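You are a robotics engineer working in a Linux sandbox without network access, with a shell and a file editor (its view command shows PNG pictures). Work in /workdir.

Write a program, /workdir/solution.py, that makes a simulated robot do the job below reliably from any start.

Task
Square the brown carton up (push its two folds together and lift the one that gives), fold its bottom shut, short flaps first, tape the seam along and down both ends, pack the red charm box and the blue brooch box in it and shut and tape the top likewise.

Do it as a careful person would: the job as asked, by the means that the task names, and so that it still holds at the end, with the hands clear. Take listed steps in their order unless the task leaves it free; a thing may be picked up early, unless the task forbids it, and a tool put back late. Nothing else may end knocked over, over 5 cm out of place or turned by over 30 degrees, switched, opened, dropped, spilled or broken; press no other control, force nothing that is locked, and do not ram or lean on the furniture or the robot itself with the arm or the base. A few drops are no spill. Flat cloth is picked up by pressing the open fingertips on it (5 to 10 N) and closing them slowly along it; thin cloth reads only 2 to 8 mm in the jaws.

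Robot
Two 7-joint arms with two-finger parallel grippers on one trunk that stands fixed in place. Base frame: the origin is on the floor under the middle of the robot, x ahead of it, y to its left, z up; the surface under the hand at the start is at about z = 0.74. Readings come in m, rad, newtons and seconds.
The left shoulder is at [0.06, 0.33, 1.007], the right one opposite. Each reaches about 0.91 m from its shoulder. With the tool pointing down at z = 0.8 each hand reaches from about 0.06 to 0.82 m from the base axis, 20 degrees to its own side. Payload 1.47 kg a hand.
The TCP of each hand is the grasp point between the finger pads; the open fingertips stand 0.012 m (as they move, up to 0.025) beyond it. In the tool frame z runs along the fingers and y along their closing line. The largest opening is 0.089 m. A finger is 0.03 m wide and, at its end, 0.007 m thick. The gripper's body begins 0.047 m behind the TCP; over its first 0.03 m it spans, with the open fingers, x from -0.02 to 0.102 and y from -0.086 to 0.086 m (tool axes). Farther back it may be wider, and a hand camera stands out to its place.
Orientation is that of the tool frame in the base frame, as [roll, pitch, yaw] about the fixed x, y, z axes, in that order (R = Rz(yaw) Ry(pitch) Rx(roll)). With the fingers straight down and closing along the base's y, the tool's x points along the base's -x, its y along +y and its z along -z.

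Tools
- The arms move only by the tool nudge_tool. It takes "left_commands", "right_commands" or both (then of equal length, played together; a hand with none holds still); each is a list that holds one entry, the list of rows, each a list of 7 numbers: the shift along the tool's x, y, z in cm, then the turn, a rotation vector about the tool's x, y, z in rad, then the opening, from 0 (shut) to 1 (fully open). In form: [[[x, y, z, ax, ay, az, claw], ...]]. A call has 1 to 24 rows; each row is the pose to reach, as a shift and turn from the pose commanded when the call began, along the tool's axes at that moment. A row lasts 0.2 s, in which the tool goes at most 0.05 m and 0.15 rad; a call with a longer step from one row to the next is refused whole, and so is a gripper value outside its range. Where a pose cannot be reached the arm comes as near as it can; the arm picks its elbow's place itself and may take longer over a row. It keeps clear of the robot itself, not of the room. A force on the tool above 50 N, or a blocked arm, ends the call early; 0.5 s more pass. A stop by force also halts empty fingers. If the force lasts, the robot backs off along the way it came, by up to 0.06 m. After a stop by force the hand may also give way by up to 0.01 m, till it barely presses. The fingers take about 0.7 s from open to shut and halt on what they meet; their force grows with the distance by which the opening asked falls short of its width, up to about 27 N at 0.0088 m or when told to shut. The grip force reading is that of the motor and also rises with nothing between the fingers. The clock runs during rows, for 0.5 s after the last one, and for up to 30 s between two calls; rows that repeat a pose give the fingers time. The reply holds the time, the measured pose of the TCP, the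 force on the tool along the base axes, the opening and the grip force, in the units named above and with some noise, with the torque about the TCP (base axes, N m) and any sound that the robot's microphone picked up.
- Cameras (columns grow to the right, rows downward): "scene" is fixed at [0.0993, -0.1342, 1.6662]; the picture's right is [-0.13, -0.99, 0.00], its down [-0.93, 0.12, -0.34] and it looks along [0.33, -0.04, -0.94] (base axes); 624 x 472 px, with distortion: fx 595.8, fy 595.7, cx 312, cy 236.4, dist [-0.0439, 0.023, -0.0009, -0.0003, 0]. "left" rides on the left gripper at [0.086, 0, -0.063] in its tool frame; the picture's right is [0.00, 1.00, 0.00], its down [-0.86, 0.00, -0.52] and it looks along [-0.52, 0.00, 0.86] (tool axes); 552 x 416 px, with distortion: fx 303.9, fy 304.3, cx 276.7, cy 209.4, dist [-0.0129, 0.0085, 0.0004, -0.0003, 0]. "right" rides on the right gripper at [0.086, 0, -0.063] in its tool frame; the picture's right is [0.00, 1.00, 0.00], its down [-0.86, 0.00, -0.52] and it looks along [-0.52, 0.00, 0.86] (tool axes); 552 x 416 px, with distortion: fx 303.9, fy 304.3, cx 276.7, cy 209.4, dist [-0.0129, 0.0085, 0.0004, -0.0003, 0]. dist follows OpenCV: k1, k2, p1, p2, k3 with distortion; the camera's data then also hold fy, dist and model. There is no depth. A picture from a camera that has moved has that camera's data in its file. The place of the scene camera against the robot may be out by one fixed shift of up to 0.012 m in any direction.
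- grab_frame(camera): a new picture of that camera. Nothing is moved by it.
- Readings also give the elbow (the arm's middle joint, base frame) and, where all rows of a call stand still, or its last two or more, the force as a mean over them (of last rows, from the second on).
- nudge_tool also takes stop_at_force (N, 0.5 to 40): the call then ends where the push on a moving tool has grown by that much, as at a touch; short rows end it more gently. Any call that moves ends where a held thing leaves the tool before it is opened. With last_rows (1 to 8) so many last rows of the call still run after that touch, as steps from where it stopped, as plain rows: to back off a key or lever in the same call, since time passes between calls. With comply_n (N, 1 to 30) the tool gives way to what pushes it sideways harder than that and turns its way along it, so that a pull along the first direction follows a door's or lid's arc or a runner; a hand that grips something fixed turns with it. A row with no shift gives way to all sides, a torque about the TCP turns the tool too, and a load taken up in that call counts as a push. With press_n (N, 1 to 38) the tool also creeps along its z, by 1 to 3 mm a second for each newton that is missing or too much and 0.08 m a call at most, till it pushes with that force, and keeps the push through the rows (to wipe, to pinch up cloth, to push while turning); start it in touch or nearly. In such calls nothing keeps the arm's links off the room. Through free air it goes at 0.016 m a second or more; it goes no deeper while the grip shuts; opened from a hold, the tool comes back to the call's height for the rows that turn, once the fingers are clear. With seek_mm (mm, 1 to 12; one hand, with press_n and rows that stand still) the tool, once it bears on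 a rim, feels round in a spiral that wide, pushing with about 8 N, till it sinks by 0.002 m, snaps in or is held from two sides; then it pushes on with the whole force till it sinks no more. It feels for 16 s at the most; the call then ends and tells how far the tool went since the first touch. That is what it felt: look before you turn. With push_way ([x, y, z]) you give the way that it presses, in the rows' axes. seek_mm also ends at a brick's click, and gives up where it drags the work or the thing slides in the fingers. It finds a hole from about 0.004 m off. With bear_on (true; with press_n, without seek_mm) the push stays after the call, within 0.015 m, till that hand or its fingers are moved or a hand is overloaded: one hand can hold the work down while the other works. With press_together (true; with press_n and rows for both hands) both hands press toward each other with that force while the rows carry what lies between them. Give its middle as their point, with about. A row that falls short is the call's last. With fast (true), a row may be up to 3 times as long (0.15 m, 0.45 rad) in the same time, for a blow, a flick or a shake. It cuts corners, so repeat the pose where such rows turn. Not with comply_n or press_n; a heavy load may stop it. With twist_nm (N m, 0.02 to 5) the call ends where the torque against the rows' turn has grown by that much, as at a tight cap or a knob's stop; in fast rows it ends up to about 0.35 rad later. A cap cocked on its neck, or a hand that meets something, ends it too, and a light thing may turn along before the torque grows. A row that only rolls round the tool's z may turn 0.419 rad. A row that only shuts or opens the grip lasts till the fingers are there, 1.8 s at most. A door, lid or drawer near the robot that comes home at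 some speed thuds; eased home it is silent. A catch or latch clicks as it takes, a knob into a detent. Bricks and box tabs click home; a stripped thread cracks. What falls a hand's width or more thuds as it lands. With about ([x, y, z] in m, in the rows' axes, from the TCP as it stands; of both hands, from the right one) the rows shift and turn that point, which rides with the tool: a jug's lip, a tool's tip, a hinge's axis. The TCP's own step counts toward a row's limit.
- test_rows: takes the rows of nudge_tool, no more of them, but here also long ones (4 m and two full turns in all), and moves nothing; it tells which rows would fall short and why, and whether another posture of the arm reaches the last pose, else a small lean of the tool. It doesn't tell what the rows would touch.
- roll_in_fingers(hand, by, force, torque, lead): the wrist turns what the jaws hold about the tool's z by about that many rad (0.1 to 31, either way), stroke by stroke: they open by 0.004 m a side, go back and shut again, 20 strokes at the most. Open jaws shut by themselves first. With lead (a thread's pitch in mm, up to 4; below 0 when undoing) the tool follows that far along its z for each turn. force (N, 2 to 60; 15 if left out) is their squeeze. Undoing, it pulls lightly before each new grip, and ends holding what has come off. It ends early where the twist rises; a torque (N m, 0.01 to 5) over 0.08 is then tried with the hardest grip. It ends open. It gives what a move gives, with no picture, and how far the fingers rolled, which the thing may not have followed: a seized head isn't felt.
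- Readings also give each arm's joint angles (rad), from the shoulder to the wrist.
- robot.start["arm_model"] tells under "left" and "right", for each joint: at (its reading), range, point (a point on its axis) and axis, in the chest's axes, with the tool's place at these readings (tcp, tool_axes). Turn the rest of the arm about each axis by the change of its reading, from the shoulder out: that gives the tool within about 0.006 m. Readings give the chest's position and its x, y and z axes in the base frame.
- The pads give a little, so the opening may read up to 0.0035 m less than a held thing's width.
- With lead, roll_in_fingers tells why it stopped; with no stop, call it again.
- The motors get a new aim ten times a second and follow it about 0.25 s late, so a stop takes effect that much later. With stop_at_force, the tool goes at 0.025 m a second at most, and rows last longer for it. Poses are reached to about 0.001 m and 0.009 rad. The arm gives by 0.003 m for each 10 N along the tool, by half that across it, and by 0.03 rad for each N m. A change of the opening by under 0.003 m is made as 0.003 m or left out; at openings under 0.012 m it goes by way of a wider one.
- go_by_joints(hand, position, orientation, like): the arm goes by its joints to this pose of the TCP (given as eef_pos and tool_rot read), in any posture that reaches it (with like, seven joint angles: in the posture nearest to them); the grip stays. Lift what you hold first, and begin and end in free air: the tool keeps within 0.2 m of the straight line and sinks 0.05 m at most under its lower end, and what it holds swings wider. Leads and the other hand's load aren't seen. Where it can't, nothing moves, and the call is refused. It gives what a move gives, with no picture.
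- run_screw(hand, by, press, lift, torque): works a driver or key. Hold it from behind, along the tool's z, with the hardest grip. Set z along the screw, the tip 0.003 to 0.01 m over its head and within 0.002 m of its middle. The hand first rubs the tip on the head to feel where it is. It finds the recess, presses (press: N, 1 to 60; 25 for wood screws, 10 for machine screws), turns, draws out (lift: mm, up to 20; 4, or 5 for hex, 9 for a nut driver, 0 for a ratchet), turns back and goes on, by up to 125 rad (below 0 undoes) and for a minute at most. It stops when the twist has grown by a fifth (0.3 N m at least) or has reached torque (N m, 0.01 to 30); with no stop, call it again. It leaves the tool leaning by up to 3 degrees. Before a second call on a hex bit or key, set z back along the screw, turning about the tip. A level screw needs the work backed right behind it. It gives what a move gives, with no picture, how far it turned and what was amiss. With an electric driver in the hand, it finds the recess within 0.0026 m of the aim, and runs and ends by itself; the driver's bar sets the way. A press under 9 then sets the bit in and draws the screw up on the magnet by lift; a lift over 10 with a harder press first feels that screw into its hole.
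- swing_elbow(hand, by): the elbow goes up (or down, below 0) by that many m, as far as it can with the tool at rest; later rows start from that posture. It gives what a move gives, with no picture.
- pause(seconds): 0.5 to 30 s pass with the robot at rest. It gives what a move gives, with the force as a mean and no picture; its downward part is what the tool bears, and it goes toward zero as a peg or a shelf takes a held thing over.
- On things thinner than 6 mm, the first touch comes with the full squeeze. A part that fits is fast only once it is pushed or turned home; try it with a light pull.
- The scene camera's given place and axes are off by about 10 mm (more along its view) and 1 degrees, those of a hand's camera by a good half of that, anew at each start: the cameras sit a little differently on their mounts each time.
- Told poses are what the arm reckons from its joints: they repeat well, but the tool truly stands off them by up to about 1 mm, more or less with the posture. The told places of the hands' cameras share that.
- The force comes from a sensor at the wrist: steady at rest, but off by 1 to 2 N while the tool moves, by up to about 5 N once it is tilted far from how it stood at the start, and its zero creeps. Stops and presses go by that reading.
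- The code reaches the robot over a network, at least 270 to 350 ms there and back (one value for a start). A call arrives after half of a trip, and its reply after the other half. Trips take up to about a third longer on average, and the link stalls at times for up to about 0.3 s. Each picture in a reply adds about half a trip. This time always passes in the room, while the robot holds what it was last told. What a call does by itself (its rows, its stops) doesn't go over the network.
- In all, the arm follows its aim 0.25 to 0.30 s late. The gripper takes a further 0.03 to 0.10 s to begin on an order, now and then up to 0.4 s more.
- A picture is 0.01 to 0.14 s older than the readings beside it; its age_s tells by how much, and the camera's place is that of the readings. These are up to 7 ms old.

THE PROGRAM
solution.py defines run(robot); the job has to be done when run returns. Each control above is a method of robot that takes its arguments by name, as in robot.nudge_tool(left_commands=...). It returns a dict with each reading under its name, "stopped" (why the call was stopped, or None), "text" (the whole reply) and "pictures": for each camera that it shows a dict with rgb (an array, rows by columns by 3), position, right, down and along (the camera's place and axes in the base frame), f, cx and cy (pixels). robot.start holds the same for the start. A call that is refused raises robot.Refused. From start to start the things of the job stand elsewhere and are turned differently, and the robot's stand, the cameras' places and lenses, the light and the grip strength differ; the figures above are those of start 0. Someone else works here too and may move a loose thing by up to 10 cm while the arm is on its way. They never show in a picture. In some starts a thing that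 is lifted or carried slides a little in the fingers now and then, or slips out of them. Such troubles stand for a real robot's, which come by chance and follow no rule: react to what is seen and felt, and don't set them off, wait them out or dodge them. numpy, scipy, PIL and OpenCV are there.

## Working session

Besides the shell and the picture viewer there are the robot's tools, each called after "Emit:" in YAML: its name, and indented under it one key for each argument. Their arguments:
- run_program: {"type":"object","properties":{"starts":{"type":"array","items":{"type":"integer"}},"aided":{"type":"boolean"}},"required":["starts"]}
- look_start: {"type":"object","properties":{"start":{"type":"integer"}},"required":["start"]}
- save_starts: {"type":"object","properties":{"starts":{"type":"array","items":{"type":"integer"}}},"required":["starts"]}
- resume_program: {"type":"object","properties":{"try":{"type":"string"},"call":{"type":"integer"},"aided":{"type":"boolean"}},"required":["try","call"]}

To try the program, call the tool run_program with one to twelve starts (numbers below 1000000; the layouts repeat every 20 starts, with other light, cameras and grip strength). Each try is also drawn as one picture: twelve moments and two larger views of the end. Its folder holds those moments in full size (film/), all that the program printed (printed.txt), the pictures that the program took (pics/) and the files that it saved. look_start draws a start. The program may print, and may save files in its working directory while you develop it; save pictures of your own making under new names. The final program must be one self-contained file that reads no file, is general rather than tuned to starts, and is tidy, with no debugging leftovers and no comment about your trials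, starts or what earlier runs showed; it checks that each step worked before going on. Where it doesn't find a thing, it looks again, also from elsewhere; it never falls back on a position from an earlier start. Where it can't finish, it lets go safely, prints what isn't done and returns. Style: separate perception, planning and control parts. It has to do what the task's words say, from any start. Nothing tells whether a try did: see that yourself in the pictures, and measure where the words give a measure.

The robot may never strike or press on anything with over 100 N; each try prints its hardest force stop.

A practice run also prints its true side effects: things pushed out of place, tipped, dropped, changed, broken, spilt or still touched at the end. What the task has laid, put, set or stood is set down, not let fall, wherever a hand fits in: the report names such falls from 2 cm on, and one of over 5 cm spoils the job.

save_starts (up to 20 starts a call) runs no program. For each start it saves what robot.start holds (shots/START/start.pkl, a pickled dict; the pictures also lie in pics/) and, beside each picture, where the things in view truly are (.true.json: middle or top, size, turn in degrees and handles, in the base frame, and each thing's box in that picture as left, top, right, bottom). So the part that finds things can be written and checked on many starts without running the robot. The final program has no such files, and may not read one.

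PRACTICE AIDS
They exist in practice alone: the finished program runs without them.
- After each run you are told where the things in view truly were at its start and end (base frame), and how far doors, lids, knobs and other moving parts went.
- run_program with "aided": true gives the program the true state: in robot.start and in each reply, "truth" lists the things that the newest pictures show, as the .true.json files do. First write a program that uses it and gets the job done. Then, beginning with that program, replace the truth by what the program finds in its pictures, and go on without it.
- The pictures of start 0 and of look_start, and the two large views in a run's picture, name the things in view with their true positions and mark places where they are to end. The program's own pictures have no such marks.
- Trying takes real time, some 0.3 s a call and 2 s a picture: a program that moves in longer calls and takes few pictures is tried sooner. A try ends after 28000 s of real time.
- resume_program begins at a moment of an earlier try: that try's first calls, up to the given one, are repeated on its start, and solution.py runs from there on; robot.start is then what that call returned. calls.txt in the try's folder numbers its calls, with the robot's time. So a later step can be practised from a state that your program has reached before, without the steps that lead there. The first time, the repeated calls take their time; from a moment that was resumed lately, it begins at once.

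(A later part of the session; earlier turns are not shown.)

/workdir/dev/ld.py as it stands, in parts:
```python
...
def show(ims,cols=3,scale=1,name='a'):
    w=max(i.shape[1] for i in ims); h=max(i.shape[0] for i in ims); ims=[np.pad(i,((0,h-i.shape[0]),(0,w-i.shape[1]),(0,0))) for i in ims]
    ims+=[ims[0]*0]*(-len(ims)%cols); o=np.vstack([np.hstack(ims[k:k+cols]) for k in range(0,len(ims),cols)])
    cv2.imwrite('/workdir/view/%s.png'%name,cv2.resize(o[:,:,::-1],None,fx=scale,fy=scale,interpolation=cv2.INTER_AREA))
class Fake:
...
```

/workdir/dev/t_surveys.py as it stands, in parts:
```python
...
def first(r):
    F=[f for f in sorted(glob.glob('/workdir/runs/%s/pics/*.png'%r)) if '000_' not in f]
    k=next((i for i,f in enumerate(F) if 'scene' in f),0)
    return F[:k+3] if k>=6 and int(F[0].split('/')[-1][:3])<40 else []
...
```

Emit:
run_program:
  starts: [220,221,222,223,224,225,226,227,228,229,230,231]

```text
start 220: the program ran to its end; ended at 1264 s after 655 calls; force stops 0; side effects: none; picture: runs/101_start220/film.png
truly, at the start (base frame, m): brown carton middle [0.413, -0.212, 0.742], turned -109.0 degrees; red charm box middle [0.511, 0.015, 0.755], turned 173.0 degrees; brown carton inside top [0.371, -0.198, 0.818], turned -109.0 degrees; blue brooch box middle [0.338, -0.003, 0.757], turned 3.0 degrees; brown carton back wall middle [0.365, -0.354, 0.751], turned to 178.0 degrees (shut 90.0, open 0.0); brown carton back top flap middle [0.449, -0.383, 0.751], turned to 0.0 degrees (shut 90.0, open 0.0); brown carton back bottom flap middle [0.281, -0.326, 0.751], turned to 0.0 degrees (shut 90.0, open 0.0); red tape gun middle [0.385, -0.55, 0.769], turned 1.0 degrees; brown carton front top flap middle [0.497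, -0.241, 0.742], turned to 0.0 degrees (shut 90.0, open 0.0); brown carton left bottom flap middle [0.342, -0.156, 0.748], turned to 0.0 degrees (shut 90.0, open 0.0); brown carton left wall middle [0.423, -0.184, 0.748], turned to 2.0 degrees (shut 90.0, open 0.0); brown carton left top flap middle [0.503, -0.211, 0.748], turned to 0.0 degrees (shut 90.0, open 0.0); brown carton front bottom flap middle [0.329, -0.184, 0.742], turned to 0.0 degrees (shut 90.0, open 0.0); carton leaflet middle [0.668, -0.22, 0.873], turned -88.0 degrees
truly, at the end (base frame, m): brown carton middle [0.439, -0.219, 0.792], turned -134.0 degrees; brown carton left top flap middle [0.431, -0.119, 0.839], turned to 90.0 degrees (shut 90.0, open 0.0); brown carton back top flap middle [0.352, -0.143, 0.843], turned to 90.3 degrees (shut 90.0, open 0.0); red tape gun middle [0.383, -0.548, 0.769], turned 2.0 degrees; brown carton front top flap middle [0.412, -0.192, 0.843], turned to 90.3 degrees (shut 90.0, open 0.0); brown carton left wall middle [0.456, -0.09, 0.792], turned to 87.8 degrees (shut 90.0, open 0.0); brown carton back wall middle [0.325, -0.116, 0.792], turned to 92.2 degrees (shut 90.0, open 0.0); brown carton right top flap middle [0.333, -0.216, 0.839], turned to 90.0 degrees (shut 90.0, open 0.0)
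truly, parts that move: brown carton back wall turns from 90 (shut) to 0 (open) degrees: 178 at the start, 45 to 178 on the way, 92.2 at the end; brown carton back top flap turns from 90 (shut) to 0 (open) degrees: 0 at the start, -2.2 to 90.7 on the way, 90.3 at the end; brown carton back bottom flap turns from 90 (shut) to 0 (open) degrees: 0 at the start, -2.3 to 90.7 on the way, 90.1 at the end; brown carton front top flap turns from 90 (shut) to 0 (open) degrees: 0 at the start, 0 to 90.3 on the way, 90.3 at the end; brown carton left bottom flap turns from 90 (shut) to 0 (open) degrees: 0 at the start, 0 to 127.3 on the way, 89.7 at the end; brown carton left wall turns from 90 (shut) to 0 (open) degrees: 2 at the start, 2 to 135 on the way, 87.8 at the end; brown carton left top flap turns from 90 (shut) to 0 (open) degrees: 0 at the start, 0 to 128.6 on the way, 90 at the end; brown carton front bottom flap turns from 90 (shut) to 0 (open) degrees: 0 at the start, -2.3 to 90.3 on the way, 90.1 at the end

start 221: the program ran to its end; ended at 1179 s after 645 calls; force stops 0; side effects: none; picture: runs/101_start221/film.png
truly, at the start (base frame, m): brown carton middle [0.572, -0.11, 0.742], turned -91.0 degrees; red charm box middle [0.637, 0.117, 0.755], turned 106.0 degrees; brown carton inside top [0.528, -0.11, 0.818], turned -91.0 degrees; blue brooch box middle [0.495, 0.1, 0.757], turned -98.0 degrees; brown carton back wall middle [0.569, -0.26, 0.751], turned to 178.0 degrees (shut 90.0, open 0.0); brown carton back bottom flap middle [0.48, -0.258, 0.751], turned to 0.0 degrees (shut 90.0, open 0.0); brown carton back top flap middle [0.658, -0.262, 0.751], turned to 0.0 degrees (shut 90.0, open 0.0); brown carton front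 bottom flap middle [0.483, -0.109, 0.742], turned to 0.0 degrees (shut 90.0, open 0.0); brown carton left wall middle [0.573, -0.08, 0.748], turned to 2.0 degrees (shut 90.0, open 0.0); brown carton front top flap middle [0.661, -0.112, 0.742], turned to 0.0 degrees (shut 90.0, open 0.0); brown carton left bottom flap middle [0.488, -0.079, 0.748], turned to 0.0 degrees (shut 90.0, open 0.0); brown carton left top flap middle [0.658, -0.082, 0.748], turned to 0.0 degrees (shut 90.0, open 0.0); red tape gun middle [0.656, -0.5, 0.769], turned 12.0 degrees; carton leaflet middle [0.891, -0.086, 0.873], turned -89.0 degrees
truly, at the end (base frame, m): brown carton middle [0.595, -0.147, 0.792], turned 157.0 degrees; brown carton right top flap middle [0.559, -0.047, 0.839], turned to 90.0 degrees (shut 90.0, open 0.0); brown carton right wall middle [0.524, -0.033, 0.792], turned to 87.4 degrees (shut 90.0, open 0.0); brown carton back top flap middle [0.634, -0.038, 0.843], turned to 90.3 degrees (shut 90.0, open 0.0)
truly, parts that move: brown carton back wall turns from 90 (shut) to 0 (open) degrees: 178 at the start, 45 to 178 on the way, 92.6 at the end; brown carton back bottom flap turns from 90 (shut) to 0 (open) degrees: 0 at the start, -0.8 to 90.7 on the way, 90.1 at the end; brown carton back top flap turns from 90 (shut) to 0 (open) degrees: 0 at the start, -2.3 to 90.3 on the way, 90.3 at the end; brown carton front bottom flap turns from 90 (shut) to 0 (open) degrees: 0 at the start, -2.3 to 90.3 on the way, 90.1 at the end; brown carton left wall turns from 90 (shut) to 0 (open) degrees: 2 at the start, 2 to 135 on the way, 87.4 at the end; brown carton front top flap turns from 90 (shut) to 0 (open) degrees: 0 at the start, -1.7 to 90.3 on the way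, 90.3 at the end; brown carton left bottom flap turns from 90 (shut) to 0 (open) degrees: 0 at the start, 0 to 127.6 on the way, 89.7 at the end; brown carton left top flap turns from 90 (shut) to 0 (open) degrees: 0 at the start, 0 to 126.9 on the way, 90 at the end

start 222: the program ran to its end; ended at 1213 s after 660 calls; force stops 0; side effects: none; picture: runs/101_start222/film.png
truly, at the start (base frame, m): brown carton middle [0.363, -0.117, 0.742], turned -71.0 degrees; red charm box middle [0.615, 0.036, 0.755], turned 85.0 degrees; brown carton inside top [0.321, -0.131, 0.818], turned -71.0 degrees; blue brooch box middle [0.484, 0.072, 0.757], turned -131.0 degrees; brown carton back wall middle [0.412, -0.259, 0.751], turned to 178.0 degrees (shut 90.0, open 0.0); brown carton back top flap middle [0.496, -0.23, 0.751], turned to 0.0 degrees (shut 90.0, open 0.0); brown carton right wall middle [0.421, -0.287, 0.744], turned to 2.0 degrees (shut 90.0, open 0.0); brown carton back bottom flap middle [0.327, -0.287, 0.751], turned to 0.0 degrees (shut 90.0, open 0.0); brown carton right bottom flap middle [0.341, -0.315, 0.744], turned to -0.0 degrees (shut 90.0, open 0.0); brown carton left top flap middle [0.434, -0.061, 0.748], turned to 0.0 degrees (shut 90.0, open 0.0); brown carton left wall middle [0.354, -0.088, 0.748], turned to 2.0 degrees (shut 90.0, open 0.0); brown carton front top flap middle [0.447, -0.088, 0.742], turned to 0.0 degrees (shut 90.0, open 0.0); brown carton front bottom flap middle [0.279, -0.145, 0.742], turned to 0.0 degrees (shut 90.0, open 0.0); brown carton left bottom flap middle [0.273, -0.116, 0.748], turned to 0.0 degrees (shut 90.0, open 0.0); carton leaflet middle [0.713, -0.245, 0.873],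 turned -94.0 degrees; red tape gun middle [0.389, -0.503, 0.769], turned -1.0 degrees
truly, at the end (base frame, m): brown carton middle [0.323, -0.133, 0.792], turned 43.0 degrees; red tape gun middle [0.376, -0.505, 0.769], turned 1.0 degrees; brown carton right top flap middle [0.428, -0.141, 0.839], turned to 90.0 degrees (shut 90.0, open 0.0); brown carton front top flap middle [0.349, -0.161, 0.843], turned to 90.3 degrees (shut 90.0, open 0.0)
truly, parts that move: brown carton back wall turns from 90 (shut) to 0 (open) degrees: 178 at the start, 45 to 178 on the way, 91.5 at the end; brown carton back top flap turns from 90 (shut) to 0 (open) degrees: 0 at the start, -2.3 to 90.3 on the way, 90.3 at the end; brown carton right wall turns from 90 (shut) to 0 (open) degrees: 2 at the start, 2 to 135 on the way, 88.5 at the end; brown carton back bottom flap turns from 90 (shut) to 0 (open) degrees: 0 at the start, -0.6 to 90.3 on the way, 90 at the end; brown carton right bottom flap turns from 90 (shut) to 0 (open) degrees: -0 at the start, -0 to 139 on the way, 89.7 at the end; brown carton left top flap turns from 90 (shut) to 0 (open) degrees: 0 at the start, 0 to 126.9 on the way, 90 at the end; brown carton left wall turns from 90 (shut) to 0 (open) degrees: 2 at the start, 2 to 135 on the way, 88.5 at the end; brown carton front top flap turns from 90 (shut) to 0 (open) degrees: 0 at the start, 0 to 90.7 on the way, 90.3 at the end

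start 223: the program ran to its end; ended at 1219 s after 672 calls; force stops 0; side effects: none; picture: runs/101_start223/film.png
truly, at the start (base frame, m): brown carton middle [0.545, -0.128, 0.742], turned -96.0 degrees; red charm box middle [0.623, 0.004, 0.755], turned -94.0 degrees; brown carton inside top [0.501, -0.124, 0.818], turned -96.0 degrees; blue brooch box middle [0.608, 0.129, 0.757], turned 67.0 degrees; brown carton back bottom flap middle [0.442, -0.269, 0.751], turned to 0.0 degrees (shut 90.0, open 0.0); brown carton back wall middle [0.53, -0.277, 0.751], turned to 178.0 degrees (shut 90.0, open 0.0); brown carton back top flap middle [0.619, -0.286, 0.751], turned to 0.0 degrees (shut 90.0, open 0.0); brown carton front bottom flap middle [0.457, -0.119, 0.742], turned to 0.0 degrees (shut 90.0, open 0.0); brown carton left bottom flap middle [0.463, -0.09, 0.748], turned to 0.0 degrees (shut 90.0, open 0.0); brown carton left wall middle [0.548, -0.098, 0.748], turned to 2.0 degrees (shut 90.0, open 0.0); red tape gun middle [0.543, -0.492, 0.769], turned -1.0 degrees; brown carton front top flap middle [0.633, -0.137, 0.742], turned to 0.0 degrees (shut 90.0, open 0.0); brown carton left top flap middle [0.632, -0.106, 0.748], turned to 0.0 degrees (shut 90.0, open 0.0)
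truly, at the end (base frame, m): brown carton middle [0.594, 0.054, 0.792], turned -16.0 degrees; brown carton left top flap middle [0.511, -0.001, 0.839], turned to 90.0 degrees (shut 90.0, open 0.0); brown carton front top flap middle [0.584, 0.017, 0.843], turned to 90.3 degrees (shut 90.0, open 0.0); brown carton left wall middle [0.474, 0.008, 0.792], turned to 87.4 degrees (shut 90.0, open 0.0); brown carton back top flap middle [0.57, -0.059, 0.843], turned to 90.3 degrees (shut 90.0, open 0.0); brown carton right top flap middle [0.643, -0.041, 0.839], turned to 90.0 degrees (shut 90.0, open 0.0)
truly, parts that move: brown carton back bottom flap turns from 90 (shut) to 0 (open) degrees: 0 at the start, -2.3 to 90.3 on the way, 90 at the end; brown carton back wall turns from 90 (shut) to 0 (open) degrees: 178 at the start, 45 to 178 on the way, 92.6 at the end; brown carton back top flap turns from 90 (shut) to 0 (open) degrees: 0 at the start, -2.3 to 90.3 on the way, 90.3 at the end; brown carton front bottom flap turns from 90 (shut) to 0 (open) degrees: 0 at the start, 0 to 90.6 on the way, 90 at the end; brown carton left bottom flap turns from 90 (shut) to 0 (open) degrees: 0 at the start, 0 to 132.6 on the way, 89.8 at the end; brown carton left wall turns from 90 (shut) to 0 (open) degrees: 2 at the start, 2 to 135 on the way, 87.4 at the end; brown carton front top flap turns from 90 (shut) to 0 (open) degrees: 0 at the start, -2.3 to 90.3 on the way, 90.3 at the end; brown carton left top flap turns from 90 (shut) to 0 (open) degrees: 0 at the start, 0 to 127.5 on the way, 90 at the end
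Could not pack the red box yet: the red box has moved

start 224: the program ran to its end; ended at 1207 s after 633 calls; force stops 0; side effects: none; picture: runs/101_start224/film.png
truly, at the start (base frame, m): brown carton middle [0.495, -0.067, 0.742], turned 13.0 degrees; red charm box middle [0.659, 0.211, 0.755], turned -99.0 degrees; brown carton inside top [0.505, -0.111, 0.818], turned 13.0 degrees; blue brooch box middle [0.507, 0.159, 0.757], turned -141.0 degrees; brown carton left bottom flap middle [0.485, -0.157, 0.748], turned to 0.0 degrees (shut 90.0, open 0.0); brown carton left wall middle [0.466, -0.074, 0.748], turned to 2.0 degrees (shut 90.0, open 0.0); brown carton front bottom flap middle [0.515, -0.154, 0.742], turned to 0.0 degrees (shut 90.0, open 0.0); brown carton left top flap middle [0.447, 0.009, 0.748], turned to 0.0 degrees (shut 90.0, open 0.0); brown carton front top flap middle [0.475, 0.019, 0.742], turned to 0.0 degrees (shut 90.0, open 0.0); brown carton back top flap middle [0.621, 0.053, 0.751], turned to 0.0 degrees (shut 90.0, open 0.0); red tape gun middle [0.591, -0.352, 0.769], turned 9.0 degrees; brown carton back bottom flap middle [0.661, -0.12, 0.751], turned to 0.0 degrees (shut 90.0, open 0.0); brown carton back wall middle [0.641, -0.033, 0.751], turned to 178.0 degrees (shut 90.0, open 0.0)
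truly, at the end (base frame, m): brown carton middle [0.559, 0.144, 0.792], turned -11.0 degrees; brown carton left top flap middle [0.481, 0.083, 0.839], turned to 90.0 degrees (shut 90.0, open 0.0); brown carton front top flap middle [0.552, 0.106, 0.843], turned to 90.3 degrees (shut 90.0, open 0.0); brown carton left wall middle [0.443, 0.088, 0.792], turned to 87.4 degrees (shut 90.0, open 0.0); brown carton back top flap middle [0.544, 0.029, 0.843], turned to 90.3 degrees (shut 90.0, open 0.0)
truly, parts that move: brown carton left bottom flap turns from 90 (shut) to 0 (open) degrees: 0 at the start, 0 to 128.7 on the way, 89.8 at the end; brown carton left wall turns from 90 (shut) to 0 (open) degrees: 2 at the start, 2 to 135 on the way, 87.4 at the end; brown carton front bottom flap turns from 90 (shut) to 0 (open) degrees: 0 at the start, -0.3 to 90.7 on the way, 90 at the end; brown carton left top flap turns from 90 (shut) to 0 (open) degrees: 0 at the start, 0 to 128.3 on the way, 90 at the end; brown carton front top flap turns from 90 (shut) to 0 (open) degrees: 0 at the start, -1.9 to 90.3 on the way, 90.3 at the end; brown carton back top flap turns from 90 (shut) to 0 (open) degrees: 0 at the start, -2.3 to 90.5 on the way, 90.3 at the end; brown carton back bottom flap turns from 90 (shut) to 0 (open) degrees: 0 at the start, -3 to 90.3 on the way, 90.1 at the end; brown carton back wall turns from 90 (shut) to 0 (open) degrees: 178 at the start, 45 to 178 on the way, 92.6 at the end

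start 225: the program ran to its end; ended at 1253 s after 656 calls; force stops 0; side effects: none; picture: runs/101_start225/film.png
truly, at the start (base frame, m): brown carton middle [0.524, 0.029, 0.742], turned -59.0 degrees; red charm box middle [0.627, 0.24, 0.755], turned 77.0 degrees; brown carton inside top [0.486, 0.006, 0.818], turned -59.0 degrees; blue brooch box middle [0.431, 0.202, 0.757], turned -111.0 degrees; brown carton front bottom flap middle [0.448, -0.016, 0.742], turned to 0.0 degrees (shut 90.0, open 0.0); brown carton back bottom flap middle [0.524, -0.145, 0.751], turned to 0.0 degrees (shut 90.0, open 0.0); brown carton left bottom flap middle [0.436, 0.012, 0.748], turned to 0.0 degrees (shut 90.0, open 0.0); brown carton right bottom flap middle [0.543, -0.169, 0.744], turned to -0.0 degrees (shut 90.0, open 0.0); brown carton back wall middle [0.601, -0.1, 0.751], turned to 178.0 degrees (shut 90.0, open 0.0); brown carton left wall middle [0.509, 0.055, 0.748], turned to 2.0 degrees (shut 90.0, open 0.0); brown carton left top flap middle [0.582, 0.098, 0.748], turned to 0.0 degrees (shut 90.0, open 0.0); brown carton front top flap middle [0.601, 0.074, 0.742], turned to 0.0 degrees (shut 90.0, open 0.0); brown carton back top flap middle [0.677, -0.055, 0.751], turned to 0.0 degrees (shut 90.0, open 0.0); red tape gun middle [0.563, -0.372, 0.769], turned 6.0 degrees; carton leaflet middle [0.864, -0.096, 0.873], turned -89.0 degrees
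truly, at the end (base frame, m): brown carton middle [0.609, 0.065, 0.792], turned -18.0 degrees; brown carton left top flap middle [0.524, 0.013, 0.839], turned to 90.0 degrees (shut 90.0, open 0.0)
truly, parts that move: brown carton front bottom flap turns from 90 (shut) to 0 (open) degrees: 0 at the start, -2.3 to 90.3 on the way, 90.2 at the end; brown carton back bottom flap turns from 90 (shut) to 0 (open) degrees: 0 at the start, -0.7 to 90.7 on the way, 90.1 at the end; brown carton left bottom flap turns from 90 (shut) to 0 (open) degrees: 0 at the start, 0 to 128.3 on the way, 89.9 at the end; brown carton right bottom flap turns from 90 (shut) to 0 (open) degrees: -0 at the start, -0 to 127.6 on the way, 89.7 at the end; brown carton back wall turns from 90 (shut) to 0 (open) degrees: 178 at the start, 45 to 178 on the way, 92.6 at the end; brown carton left wall turns from 90 (shut) to 0 (open) degrees: 2 at the start, 2 to 135 on the way, 87.4 at the end; brown carton left top flap turns from 90 (shut) to 0 (open) degrees: 0 at the start, 0 to 127.4 on the way, 90 at the end; brown carton front top flap turns from 90 (shut) to 0 (open) degrees: 0 at the start, 0 to 90.3 on the way, 90.3 at the end
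Could not pack the red box yet: stopped in row 5 (left hand): the force on the tool changed by as much as was asked; the commanded pose now lies on the row's line, as far along as the tool got

start 226: the program ran to its end; ended at 1178 s after 646 calls; force stops 0; side effects: none; picture: runs/101_start226/film.png
truly, at the start (base frame, m): brown carton middle [0.494, -0.018, 0.742], turned -98.0 degrees; red charm box middle [0.604, 0.224, 0.755], turned 6.0 degrees; brown carton inside top [0.45, -0.012, 0.818], turned -98.0 degrees; blue brooch box middle [0.35, 0.183, 0.757], turned -128.0 degrees; brown carton back wall middle [0.474, -0.167, 0.751], turned to 178.0 degrees (shut 90.0, open 0.0); brown carton back bottom flap middle [0.386, -0.155, 0.751], turned to 0.0 degrees (shut 90.0, open 0.0); brown carton left bottom flap middle [0.414, 0.023, 0.748], turned to 0.0 degrees (shut 90.0, open 0.0); brown carton back top flap middle [0.562, -0.178, 0.751], turned to 0.0 degrees (shut 90.0, open 0.0); brown carton left wall middle [0.498, 0.012, 0.748], turned to 2.0 degrees (shut 90.0, open 0.0); brown carton front bottom flap middle [0.406, -0.006, 0.742], turned to 0.0 degrees (shut 90.0, open 0.0); brown carton front top flap middle [0.582, -0.03, 0.742], turned to 0.0 degrees (shut 90.0, open 0.0); brown carton left top flap middle [0.582, 0.001, 0.748], turned to 0.0 degrees (shut 90.0, open 0.0); red tape gun middle [0.499, -0.37, 0.769], turned 9.0 degrees; carton leaflet middle [0.784, -0.069, 0.873], turned -86.0 degrees
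truly, at the end (base frame, m): brown carton middle [0.342, -0.028, 0.792], turned 50.0 degrees; brown carton right top flap middle [0.448, -0.024, 0.839], turned to 90.0 degrees (shut 90.0, open 0.0); red tape gun middle [0.494, -0.37, 0.769], turned 11.0 degrees; brown carton left top flap middle [0.357, -0.127, 0.839], turned to 90.0 degrees (shut 90.0, open 0.0); brown carton front top flap middle [0.371, -0.053, 0.843], turned to 90.3 degrees (shut 90.0, open 0.0)
truly, parts that move: brown carton back wall turns from 90 (shut) to 0 (open) degrees: 178 at the start, 45 to 178 on the way, 92.6 at the end; brown carton back bottom flap turns from 90 (shut) to 0 (open) degrees: 0 at the start, -2.3 to 90.3 on the way, 90.1 at the end; brown carton left bottom flap turns from 90 (shut) to 0 (open) degrees: 0 at the start, 0 to 126.9 on the way, 89.8 at the end; brown carton back top flap turns from 90 (shut) to 0 (open) degrees: 0 at the start, -2.2 to 90.3 on the way, 90.3 at the end; brown carton left wall turns from 90 (shut) to 0 (open) degrees: 2 at the start, 2 to 135 on the way, 87.4 at the end; brown carton front bottom flap turns from 90 (shut) to 0 (open) degrees: 0 at the start, -0.8 to 90.7 on the way, 90.1 at the end; brown carton front top flap turns from 90 (shut) to 0 (open) degrees: 0 at the start, -2.3 to 90.7 on the way, 90.3 at the end; brown carton left top flap turns from 90 (shut) to 0 (open) degrees: 0 at the start, 0 to 127.5 on the way, 90 at the end

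start 227: the program ran to its end; ended at 1109 s after 633 calls; force stops 0; side effects: none; picture: runs/101_start227/film.png
truly, at the start (base frame, m): brown carton middle [0.53, -0.108, 0.742], turned -94.0 degrees; red charm box middle [0.533, 0.141, 0.755], turned 62.0 degrees; brown carton inside top [0.485, -0.104, 0.818], turned -94.0 degrees; blue brooch box middle [0.403, 0.087, 0.757], turned 12.0 degrees; brown carton left bottom flap middle [0.447, -0.071, 0.748], turned to 0.0 degrees (shut 90.0, open 0.0); brown carton back bottom flap middle [0.431, -0.251, 0.751], turned to 0.0 degrees (shut 90.0, open 0.0); brown carton left wall middle [0.532, -0.078, 0.748], turned to 2.0 degrees (shut 90.0, open 0.0); brown carton back wall middle [0.519, -0.257, 0.751], turned to 178.0 degrees (shut 90.0, open 0.0); brown carton front bottom flap middle [0.441, -0.101, 0.742], turned to 0.0 degrees (shut 90.0, open 0.0); brown carton left top flap middle [0.617, -0.084, 0.748], turned to 0.0 degrees (shut 90.0, open 0.0); brown carton back top flap middle [0.608, -0.264, 0.751], turned to 0.0 degrees (shut 90.0, open 0.0); brown carton front top flap middle [0.619, -0.114, 0.742], turned to 0.0 degrees (shut 90.0, open 0.0); red tape gun middle [0.562, -0.443, 0.769], turned 7.0 degrees; carton leaflet middle [0.778, -0.107, 0.873], turned -80.0 degrees
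truly, at the end (base frame, m): brown carton middle [0.521, -0.238, 0.792], turned -151.0 degrees; brown carton right top flap middle [0.42, -0.205, 0.839], turned to 90.0 degrees (shut 90.0, open 0.0)
truly, parts that move: brown carton left bottom flap turns from 90 (shut) to 0 (open) degrees: 0 at the start, 0 to 129 on the way, 89.7 at the end; brown carton back bottom flap turns from 90 (shut) to 0 (open) degrees: 0 at the start, -0.2 to 90.7 on the way, 90.1 at the end; brown carton left wall turns from 90 (shut) to 0 (open) degrees: 2 at the start, 2 to 135 on the way, 87.5 at the end; brown carton back wall turns from 90 (shut) to 0 (open) degrees: 178 at the start, 45 to 178 on the way, 92.5 at the end; brown carton front bottom flap turns from 90 (shut) to 0 (open) degrees: 0 at the start, -2.3 to 90.3 on the way, 90 at the end; brown carton left top flap turns from 90 (shut) to 0 (open) degrees: 0 at the start, 0 to 127.4 on the way, 90 at the end; brown carton back top flap turns from 90 (shut) to 0 (open) degrees: 0 at the start, -2.2 to 90.6 on the way, 90.3 at the end; brown carton front top flap turns from 90 (shut) to 0 (open) degrees: 0 at the start, 0 to 90.3 on the way, 90.3 at the end

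start 228: the program ran to its end; ended at 1205 s after 638 calls; force stops 0; side effects: none; picture: runs/101_start228/film.png
truly, at the start (base frame, m): brown carton middle [0.466, -0.007, 0.742], turned -120.0 degrees; red charm box middle [0.63, 0.189, 0.755], turned -105.0 degrees; brown carton inside top [0.428, 0.016, 0.818], turned -120.0 degrees; blue brooch box middle [0.429, 0.218, 0.757], turned -57.0 degrees; brown carton back top flap middle [0.467, -0.181, 0.751], turned to 0.0 degrees (shut 90.0, open 0.0); brown carton back wall middle [0.39, -0.136, 0.751], turned to 178.0 degrees (shut 90.0, open 0.0); brown carton back bottom flap middle [0.314, -0.091, 0.751], turned to 0.0 degrees (shut 90.0, open 0.0); brown carton front top flap middle [0.543, -0.052, 0.742], turned to 0.0 degrees (shut 90.0, open 0.0); brown carton left top flap middle [0.555, -0.024, 0.748], turned to 0.0 degrees (shut 90.0, open 0.0); brown carton left wall middle [0.482, 0.019, 0.748], turned to 2.0 degrees (shut 90.0, open 0.0); brown carton left bottom flap middle [0.408, 0.062, 0.748], turned to 0.0 degrees (shut 90.0, open 0.0); brown carton front bottom flap middle [0.39, 0.038, 0.742], turned to 0.0 degrees (shut 90.0, open 0.0); red tape gun middle [0.451, -0.38, 0.769], turned 4.0 degrees; carton leaflet middle [0.754, -0.138, 0.873], turned -90.0 degrees
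truly, at the end (base frame, m): brown carton middle [0.527, -0.214, 0.792], turned -150.0 degrees; brown carton right top flap middle [0.426, -0.183, 0.839], turned to 90.0 degrees (shut 90.0, open 0.0); red tape gun middle [0.45, -0.378, 0.769], turned 5.0 degrees; brown carton front top flap middle [0.508, -0.181, 0.843], turned to 90.3 degrees (shut 90.0, open 0.0); brown carton right wall middle [0.393, -0.204, 0.792], turned to 87.4 degrees (shut 90.0, open 0.0)
truly, parts that move: brown carton back top flap turns from 90 (shut) to 0 (open) degrees: 0 at the start, -1.8 to 90.7 on the way, 90.3 at the end; brown carton back wall turns from 90 (shut) to 0 (open) degrees: 178 at the start, 45 to 178 on the way, 92.6 at the end; brown carton back bottom flap turns from 90 (shut) to 0 (open) degrees: 0 at the start, -1.5 to 90.3 on the way, 90.1 at the end; brown carton front top flap turns from 90 (shut) to 0 (open) degrees: 0 at the start, -0.7 to 90.3 on the way, 90.3 at the end; brown carton left top flap turns from 90 (shut) to 0 (open) degrees: 0 at the start, 0 to 127.9 on the way, 90 at the end; brown carton left wall turns from 90 (shut) to 0 (open) degrees: 2 at the start, 2 to 135 on the way, 87.4 at the end; brown carton left bottom flap turns from 90 (shut) to 0 (open) degrees: 0 at the start, 0 to 126.8 on the way, 89.7 at the end; brown carton front bottom flap turns from 90 (shut) to 0 (open) degrees: 0 at the start, -2.3 to 90.7 on the way, 90 at the end
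Could not pack the red box yet: the red box has moved

start 229: the program ran to its end; ended at 1229 s after 668 calls; force stops 0; side effects: none; picture: runs/101_start229/film.png
truly, at the start (base frame, m): brown carton middle [0.436, -0.104, 0.742], turned -100.0 degrees; red charm box middle [0.484, 0.108, 0.755], turned -163.0 degrees; brown carton inside top [0.392, -0.096, 0.818], turned -100.0 degrees; blue brooch box middle [0.372, 0.112, 0.757], turned 60.0 degrees; brown carton back top flap middle [0.496, -0.268, 0.751], turned to 0.0 degrees (shut 90.0, open 0.0); brown carton back wall middle [0.409, -0.252, 0.751], turned to 178.0 degrees (shut 90.0, open 0.0); red tape gun middle [0.502, -0.469, 0.769], turned 12.0 degrees; brown carton back bottom flap middle [0.321, -0.236, 0.751], turned to 0.0 degrees (shut 90.0, open 0.0); brown carton front top flap middle [0.523, -0.12, 0.742], turned to 0.0 degrees (shut 90.0, open 0.0); brown carton left top flap middle [0.525, -0.09, 0.748], turned to 0.0 degrees (shut 90.0, open 0.0); brown carton left wall middle [0.441, -0.075, 0.748], turned to 2.0 degrees (shut 90.0, open 0.0); brown carton front bottom flap middle [0.348, -0.089, 0.742], turned to 0.0 degrees (shut 90.0, open 0.0); carton leaflet middle [0.764, -0.152, 0.873], turned -83.0 degrees; brown carton left bottom flap middle [0.357, -0.06, 0.748], turned to 0.0 degrees (shut 90.0, open 0.0)
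truly, at the end (base frame, m): brown carton middle [0.329, -0.064, 0.792], turned 48.0 degrees; brown carton right top flap middle [0.434, -0.063, 0.839], turned to 90.0 degrees (shut 90.0, open 0.0); brown carton front top flap middle [0.357, -0.089, 0.843], turned to 90.3 degrees (shut 90.0, open 0.0); brown carton right wall middle [0.459, -0.034, 0.792], turned to 88.5 degrees (shut 90.0, open 0.0); brown carton back top flap middle [0.418, -0.138, 0.843], turned to 90.3 degrees (shut 90.0, open 0.0); red tape gun middle [0.496, -0.473, 0.769], turned 15.0 degrees
truly, parts that move: brown carton back top flap turns from 90 (shut) to 0 (open) degrees: 0 at the start, -1.9 to 90.3 on the way, 90.3 at the end; brown carton back wall turns from 90 (shut) to 0 (open) degrees: 178 at the start, 45 to 178 on the way, 91.5 at the end; brown carton back bottom flap turns from 90 (shut) to 0 (open) degrees: 0 at the start, -2.3 to 90.7 on the way, 90.1 at the end; brown carton front top flap turns from 90 (shut) to 0 (open) degrees: 0 at the start, -2.3 to 90.8 on the way, 90.3 at the end; brown carton left top flap turns from 90 (shut) to 0 (open) degrees: 0 at the start, 0 to 129 on the way, 90 at the end; brown carton left wall turns from 90 (shut) to 0 (open) degrees: 2 at the start, 2 to 135 on the way, 88.5 at the end; brown carton front bottom flap turns from 90 (shut) to 0 (open) degrees: 0 at the start, -2.3 to 90.3 on the way, 90.1 at the end; brown carton left bottom flap turns from 90 (shut) to 0 (open) degrees: 0 at the start, 0 to 126 on the way, 89.8 at the end

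start 230: the program ran to its end; ended at 1201 s after 655 calls; force stops 0; side effects: none; picture: runs/101_start230/film.png
truly, at the start (base frame, m): brown carton middle [0.574, -0.146, 0.742], turned -86.0 degrees; red charm box middle [0.607, 0.099, 0.755], turned -118.0 degrees; brown carton inside top [0.53, -0.149, 0.818], turned -86.0 degrees; blue brooch box middle [0.48, 0.111, 0.757], turned -8.0 degrees; brown carton back bottom flap middle [0.498, -0.302, 0.751], turned to 0.0 degrees (shut 90.0, open 0.0); brown carton back wall middle [0.586, -0.295, 0.751], turned to 178.0 degrees (shut 90.0, open 0.0); brown carton front bottom flap middle [0.486, -0.153, 0.742], turned to 0.0 degrees (shut 90.0, open 0.0); brown carton left bottom flap middle [0.487, -0.122, 0.748], turned to 0.0 degrees (shut 90.0, open 0.0); red tape gun middle [0.559, -0.473, 0.769], turned 6.0 degrees; brown carton left wall middle [0.572, -0.116, 0.748], turned to 2.0 degrees (shut 90.0, open 0.0); brown carton back top flap middle [0.675, -0.288, 0.751], turned to 0.0 degrees (shut 90.0, open 0.0); brown carton front top flap middle [0.663, -0.139, 0.742], turned to 0.0 degrees (shut 90.0, open 0.0); brown carton left top flap middle [0.657, -0.109, 0.748], turned to 0.0 degrees (shut 90.0, open 0.0); carton leaflet middle [0.821, -0.101, 0.873], turned -91.0 degrees
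truly, at the end (base frame, m): brown carton middle [0.514, -0.327, 0.792], turned -158.0 degrees; brown carton right top flap middle [0.42, -0.282, 0.839], turned to 90.0 degrees (shut 90.0, open 0.0); brown carton front top flap middle [0.5, -0.292, 0.843], turned to 90.3 degrees (shut 90.0, open 0.0); brown carton right wall middle [0.385, -0.296, 0.792], turned to 88.8 degrees (shut 90.0, open 0.0)
truly, parts that move: brown carton back bottom flap turns from 90 (shut) to 0 (open) degrees: 0 at the start, -0.3 to 90.7 on the way, 90.1 at the end; brown carton back wall turns from 90 (shut) to 0 (open) degrees: 178 at the start, 45 to 178 on the way, 91.2 at the end; brown carton front bottom flap turns from 90 (shut) to 0 (open) degrees: 0 at the start, -2.3 to 90.3 on the way, 90 at the end; brown carton left bottom flap turns from 90 (shut) to 0 (open) degrees: 0 at the start, 0 to 134.3 on the way, 89.7 at the end; brown carton left wall turns from 90 (shut) to 0 (open) degrees: 2 at the start, 2 to 135 on the way, 88.8 at the end; brown carton back top flap turns from 90 (shut) to 0 (open) degrees: 0 at the start, -0.6 to 90.3 on the way, 90.3 at the end; brown carton front top flap turns from 90 (shut) to 0 (open) degrees: 0 at the start, -2.3 to 90.3 on the way, 90.3 at the end; brown carton left top flap turns from 90 (shut) to 0 (open) degrees: 0 at the start, 0 to 127.4 on the way, 90 at the end

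start 231: the program ran to its end; ended at 1136 s after 643 calls; force stops 0; side effects: none; picture: runs/101_start231/film.png
truly, at the start (base frame, m): brown carton middle [0.494, 0.012, 0.742], turned -84.0 degrees; red charm box middle [0.572, 0.202, 0.755], turned -132.0 degrees; brown carton inside top [0.45, 0.007, 0.818], turned -84.0 degrees; blue brooch box middle [0.422, 0.249, 0.757], turned -45.0 degrees; brown carton back bottom flap middle [0.422, -0.147, 0.751], turned to 0.0 degrees (shut 90.0, open 0.0); brown carton back wall middle [0.51, -0.138, 0.751], turned to 178.0 degrees (shut 90.0, open 0.0); brown carton left wall middle [0.491, 0.041, 0.748], turned to 2.0 degrees (shut 90.0, open 0.0); brown carton front bottom flap middle [0.406, 0.002, 0.742], turned to 0.0 degrees (shut 90.0, open 0.0); brown carton back top flap middle [0.598, -0.128, 0.751], turned to 0.0 degrees (shut 90.0, open 0.0); brown carton left bottom flap middle [0.407, 0.033, 0.748], turned to 0.0 degrees (shut 90.0, open 0.0); brown carton left top flap middle [0.576, 0.05, 0.748], turned to 0.0 degrees (shut 90.0, open 0.0); brown carton front top flap middle [0.583, 0.021, 0.742], turned to 0.0 degrees (shut 90.0, open 0.0); red tape gun middle [0.566, -0.346, 0.769], turned 11.0 degrees
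truly, at the end (base frame, m): brown carton middle [0.576, 0.095, 0.792], turned -12.0 degrees; brown carton left top flap middle [0.496, 0.035, 0.839], turned to 90.0 degrees (shut 90.0, open 0.0); brown carton front top flap middle [0.568, 0.057, 0.843], turned to 90.3 degrees (shut 90.0, open 0.0)
truly, parts that move: brown carton back bottom flap turns from 90 (shut) to 0 (open) degrees: 0 at the start, -2.3 to 90.7 on the way, 90.1 at the end; brown carton back wall turns from 90 (shut) to 0 (open) degrees: 178 at the start, 45 to 178 on the way, 92.6 at the end; brown carton left wall turns from 90 (shut) to 0 (open) degrees: 2 at the start, 2 to 135 on the way, 87.4 at the end; brown carton front bottom flap turns from 90 (shut) to 0 (open) degrees: 0 at the start, -0.2 to 90.3 on the way, 90.1 at the end; brown carton back top flap turns from 90 (shut) to 0 (open) degrees: 0 at the start, -2.3 to 90.7 on the way, 90.3 at the end; brown carton left bottom flap turns from 90 (shut) to 0 (open) degrees: 0 at the start, 0 to 127.1 on the way, 89.9 at the end; brown carton left top flap turns from 90 (shut) to 0 (open) degrees: 0 at the start, 0 to 127 on the way, 90 at the end; brown carton front top flap turns from 90 (shut) to 0 (open) degrees: 0 at the start, 0 to 90.3 on the way, 90.3 at the end
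```

```bash
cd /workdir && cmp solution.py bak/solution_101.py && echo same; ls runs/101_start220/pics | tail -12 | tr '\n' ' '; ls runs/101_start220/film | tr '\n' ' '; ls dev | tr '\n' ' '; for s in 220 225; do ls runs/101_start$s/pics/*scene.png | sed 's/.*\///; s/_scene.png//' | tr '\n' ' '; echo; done
```

```text
same
614_right.json 614_right.png 677_right.json 677_right.png 688_scene.json 688_scene.png 689_left.json 689_left.png 690_right.json 690_right.png 693_left.json 693_left.png 00_0s.png 01_100s.png 02_277s.png 03_424s.png 04_559s.png 05_731s.png 06_830s.png 07_885s.png 08_956s.png 09_1026s.png 10_1173s.png 11_1264s.png am.py bk.py cam.py dry.py e1.py e10.py e11.py e12.py e13.py e14.py e15.py e16.py e17.py e18.py e19.py e2.py e20.py e21.py e22.py e23.py e24.py e25.py e3.py e4.py e5.py e6.py e7.py e8.py e9.py ed.py faults.py harness.py kin.py ld.py lib0.py loads.py mk.py noisy.py pk.py pt.py qq.py sc.py sheet.py sq.py survey_job.py t_cases.py t_find.py t_flat.py t_hand.py t_inside.py t_plan.py t_prof.py t_right.py t_surveys.py t_tilt.py t_unhid.py t_upset.py t_upset2.py unroll.py vv.py wl.py worlds.pkl 000 065 074 080 099 109 114 135 146 151 168 175 180 191 198 202 212 218 222 231 239 244 258 265 269 287 360 383 388 403 412 417 431 437 441 450 458 462 470 482 488 492 502 516 524 529 540 545 549 558 566 571 585 592 596 612 688 
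000 067 078 084 106 118 123 145 157 162 177 184 189 200 205 209 218 225 230 244 251 255 271 342 352 357 371 382 387 401 410 414 426 432 441 447 451 460 471 477 481 490 501 508 513 523 530 534 547 554 561 568 573 586 593 597 613 689 
```

```bash
cd /workdir && cat dev/unroll.py | cut -c1-200 | head -30; cat runs/101_start220/pics/693_left.json | tr -d ' \n' | cut -c1-400
```

```text
# python3 dev/unroll.py RUNDIR... : best-view unrolled picture of bottom and top tape
exec(open('/workdir/dev/pt.py').read())
s=np.arange(-0.195,0.195,0.001); y=np.arange(-0.06,0.06,0.001); L=HALF_LENGTH+BOARD; h=LONG_HINGE+BOARD
def unroll(v,c,end):
    P=np.stack(np.broadcast_arrays(np.clip(s,-L,L)[None]-y[:,None]*cos(c.skew),y[:,None],end*(h-np.maximum(np.abs(s)-L,0))[None]),-1)
    N=np.where((np.abs(s)>L)[:,None],np.sign(s)[:,None]*X,end*UP)@c.pose.R.T; P=c.pose.points(P)
    face=(unit(v.pose.p-P)*N).sum(-1); px=v.project(P)
    return v.sample(v.rgb,px),norm(v.sample(v.tint,px)-v.grey),face*v.sample(v.clear,px)
ims=[]
for r in sys.argv[1:]:
    r=r.rstrip('/').split('/')[-1]; log=open('/workdir/runs/%s/log.txt'%r).read().split('\n')
    def step(k): return next((int(l.split('#')[1].split()[0]) for l in log if l.startswith('[%d]'%k)),None)
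    sees=[int(l.split('#')[1].split()[0]) for l in log if ' see ' in l and ' sk' in l]; o=[]
    for end,a,b in ((BOTTOM,step(7),step(13) or 9999),(TOP,step(16),9999)):
        im=np.zeros((len(y),len(s),3),np.uint8); T=np.zeros(im.shape[:2]); best=[0.1]*3
        for n in [n for n in sees if a and a<=n<=b]:
            ds=[rec(r+'/',k) for k in (n-2,n-1,n) if os.path.exists('/workdir/runs/%s/v%04d.pkl'%(r,k))]
            c=refine([d['view'] for d in ds],ds[0]['world'].things['carton']).thing
            for d in ds:
                i,t,f=unroll(d['view'],c,end)
                for k,m in enumerate((s<-L,np.abs(s)<=L,s>L)):
                    if f[:,m].mean()>best[k]: best[k]=f[:,m].mean(); im[:,m]=i[:,m]; T[:,m]=t[:,m]
        def centre(a,b):
            p=T[:,(s>a)&(s<b)].mean(1); k=p>(np.percentile(p,15)+np.percentile(p,85))/2; return '%.0f'%(y[k].mean()*1000) if k.any() else '-'
        def tail(w):
            p=(T[np.abs(y)<0.012].mean(0)-T[np.abs(y)>0.048].mean(0))[s*w>L][::w]; return '%d'%(np.flatnonzero(p>np.median(p[8:30])/2).max()+1) if p.max()>0.1 else '-'
        o.append('centre %s,%s tails %s,%s'%(centre(-0.09,-0.05),centre(0.05,0.09),tail(-1),tail(1)))
        im=np.pad(im,((0,4),(0,4),(0,0))); cv2.putText(im,r.split('start')[1]+('B','','T')[end+1],(92,16),0,0.5,(0,0,255),1); ims.append(im)
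    print(r,' | '.join(o))
show(ims,4)
{"position":[0.5743,0.0306,1.038],"right":[0.2085,-0.8992,0.3849],"down":[-0.8787,0.0005,0.4774],"along":[-0.4295,-0.4377,-0.7899],"f":303.9,"cx":276.7,"cy":209.4,"fy":304.3,"dist":[-0.0129,0.0085,0.0004,-0.0003,0],"model":"radial","age_s":0.114}
```

```bash
cd /workdir && cat > dev/proof.py <<'E'
# proof.py RUNPREFIX [name]: per start bottom taped (scene + two hand views), packed, top taped (scene + two hand views)
import sys,glob,cv2,numpy as np
def blob(im):
    h=cv2.cvtColor(cv2.GaussianBlur(im,(0,0),2),cv2.COLOR_BGR2HSV); return h
def tape_at(im):
    h=blob(im); m=((h[...,0]>8)&(h[...,0]<24)&(h[...,1]>np.percentile(h[...,1],93))).astype(np.float32)
    yy,xx=np.mgrid[:m.shape[0],:m.shape[1]]; w=cv2.GaussianBlur(m,(0,0),45)*np.exp(-((xx/m.shape[1]-.48)**2+(yy/m.shape[0]-.5)**2)/.12); return np.unravel_index(w.argmax(),w.shape)
def crop(im,c,r):
    y,x=[int(np.clip(a,r,n-r)) for a,n in zip(c,im.shape)]; return cv2.resize(im[y-r:y+r,x-r:x+r],(128,128),interpolation=cv2.INTER_AREA)
rows=[]
for d in sorted(glob.glob('/workdir/runs/%s_*'%sys.argv[1])):
    F=sorted((int(f.split('/')[-1].split('_')[0]),f.split('_')[-1][:-4],f) for f in glob.glob(d+'/pics/*.png')); S=[f for f in F if f[1]=='scene']
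    G=[i for i in range(2,len(S)) if S[i][0]-S[i-1][0]>45]; t=[]
    def taped(i):
        im=cv2.imread(S[i][2]); H=[f for f in F if f[1]!='scene' and S[i][0]<f[0]<(S[i+1][0] if i+1<len(S) else 1e9)][-2:]
        return [crop(im,tape_at(im),125)]+[crop(x,tape_at(x),135) for x in (cv2.imread(f[2]) for f in H)]
    if G: t+=taped(G[0])
    if len(G)>1:
        im=cv2.imread(S[G[-1]-11][2]); t+=[crop(im,tape_at(im),135)]+taped(G[-1])
    t+=[np.zeros((128,128,3),np.uint8)]*(7-len(t)); r=np.hstack(t); cv2.putText(r,d.split('start')[1],(2,14),0,.5,(255,255,0),2); rows.append(np.pad(r,((0,3),(0,8),(0,0))))
rows+=[rows[0]*0]*(len(rows)%2); cv2.imwrite('/workdir/view/%s.png'%(sys.argv[2:]or['proof'])[0],np.vstack([np.hstack(rows[i:i+2]) for i in range(0,len(rows),2)]))
E
python3 dev/proof.py 101 proof101
```

```text
(no output)
```

View /workdir/view/proof101.png

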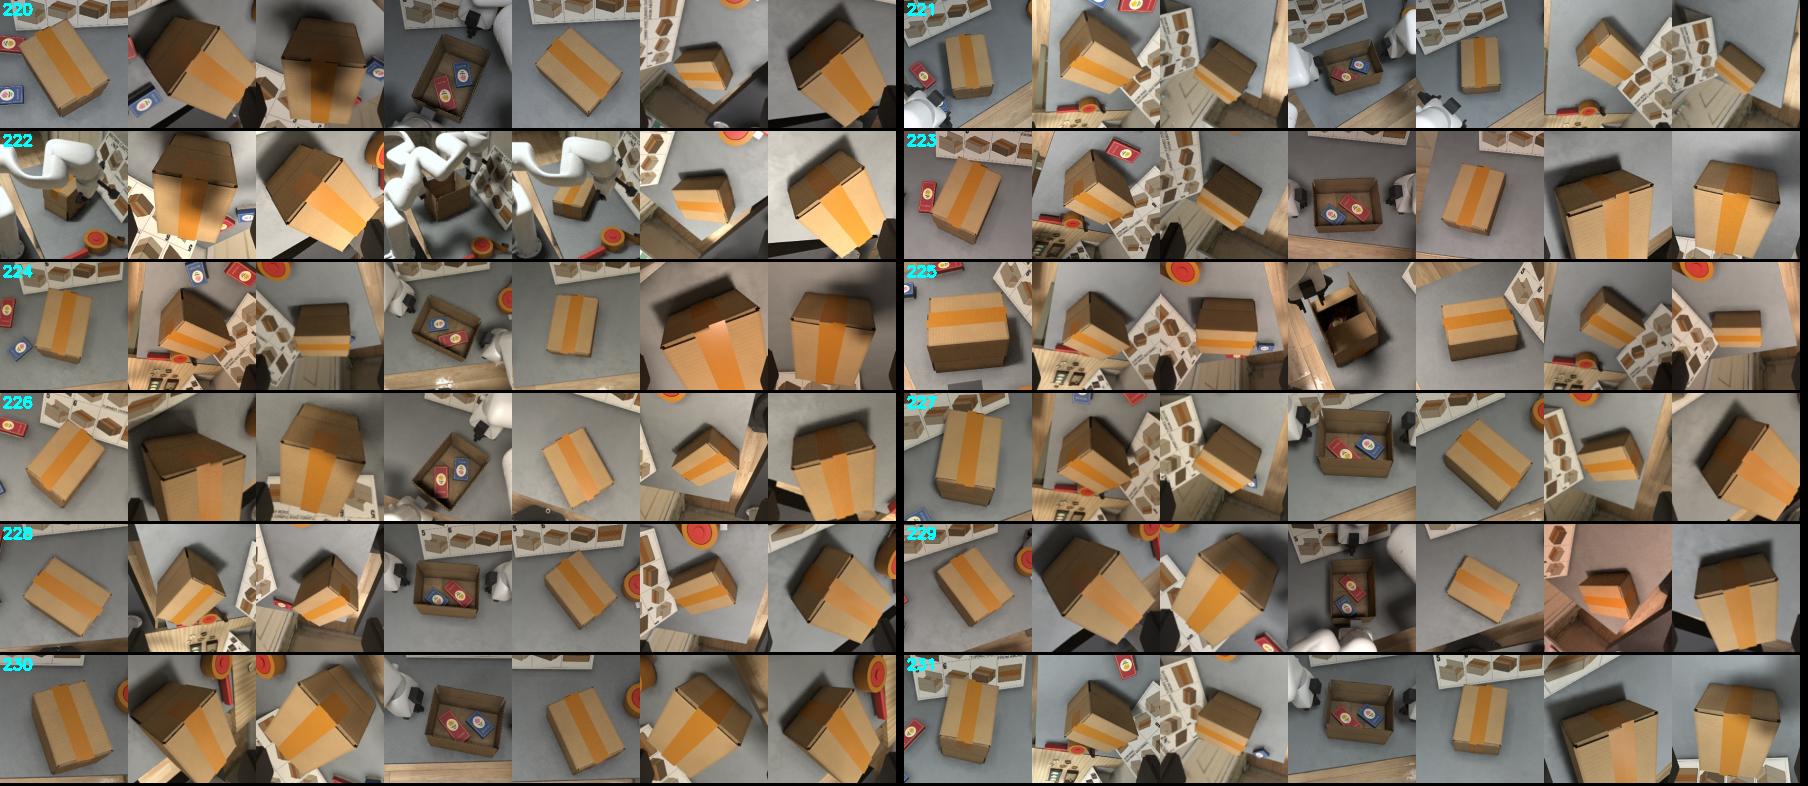

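```bash
cd /workdir && ls runs/101_start225/pics/*.png | sed 's/.*\///; s/.png//' | awk -F_ '$1>425 && $1<535' | tr '\n' ' '; echo; ls runs/101_start222/pics/*.png | sed 's/.*\///; s/.png//' | awk -F_ '$1>490 && $1<532' | tr '\n' ' '; echo; python3 - <<'E'
import cv2,numpy as np,glob
def g(r,n): return cv2.resize(cv2.imread(glob.glob('runs/101_start%d/pics/%03d_*.png'%(r,n))[0]),(416,314))
cv2.imwrite('view/b101.png',np.vstack([np.hstack([g(225,n) for n in (432,441,447,451)]),np.hstack([g(225,460),g(225,523),g(222,516),g(222,525)])]))
E
```

```text
426_scene 427_left 428_right 432_scene 433_left 441_scene 442_left 443_right 447_scene 448_left 451_scene 452_left 460_scene 461_left 463_left 471_scene 472_left 473_right 477_scene 478_left 481_scene 482_left 490_scene 491_left 493_left 501_scene 502_left 503_right 508_scene 509_left 510_right 513_scene 514_left 515_right 523_scene 524_left 525_right 530_scene 531_right 534_scene 
494_scene 495_left 497_left 506_scene 507_left 508_right 511_left 524_scene 525_left 526_right 529_scene 530_left 531_right Traceback (most recent call last):
  File "<stdin>", line 3, in <module>
  File "<stdin>", line 2, in g
IndexError: list index out of range
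```

View /workdir/view/b101.png

```text
The path /workdir/view/b101.png does not exist. Please provide a valid path.
```

```bash
cd /workdir && python3 - <<'E'
import cv2,numpy as np,glob
def g(r,n): return cv2.resize(cv2.imread(glob.glob('runs/101_start%d/pics/%03d_*.png'%(r,n))[0]),(416,314))
cv2.imwrite('view/b101.png',np.vstack([np.hstack([g(225,n) for n in (426,432,433,441)]),np.hstack([g(225,502),g(225,501),g(222,507),g(222,511)])]))
E
```

```text
(no output)
```

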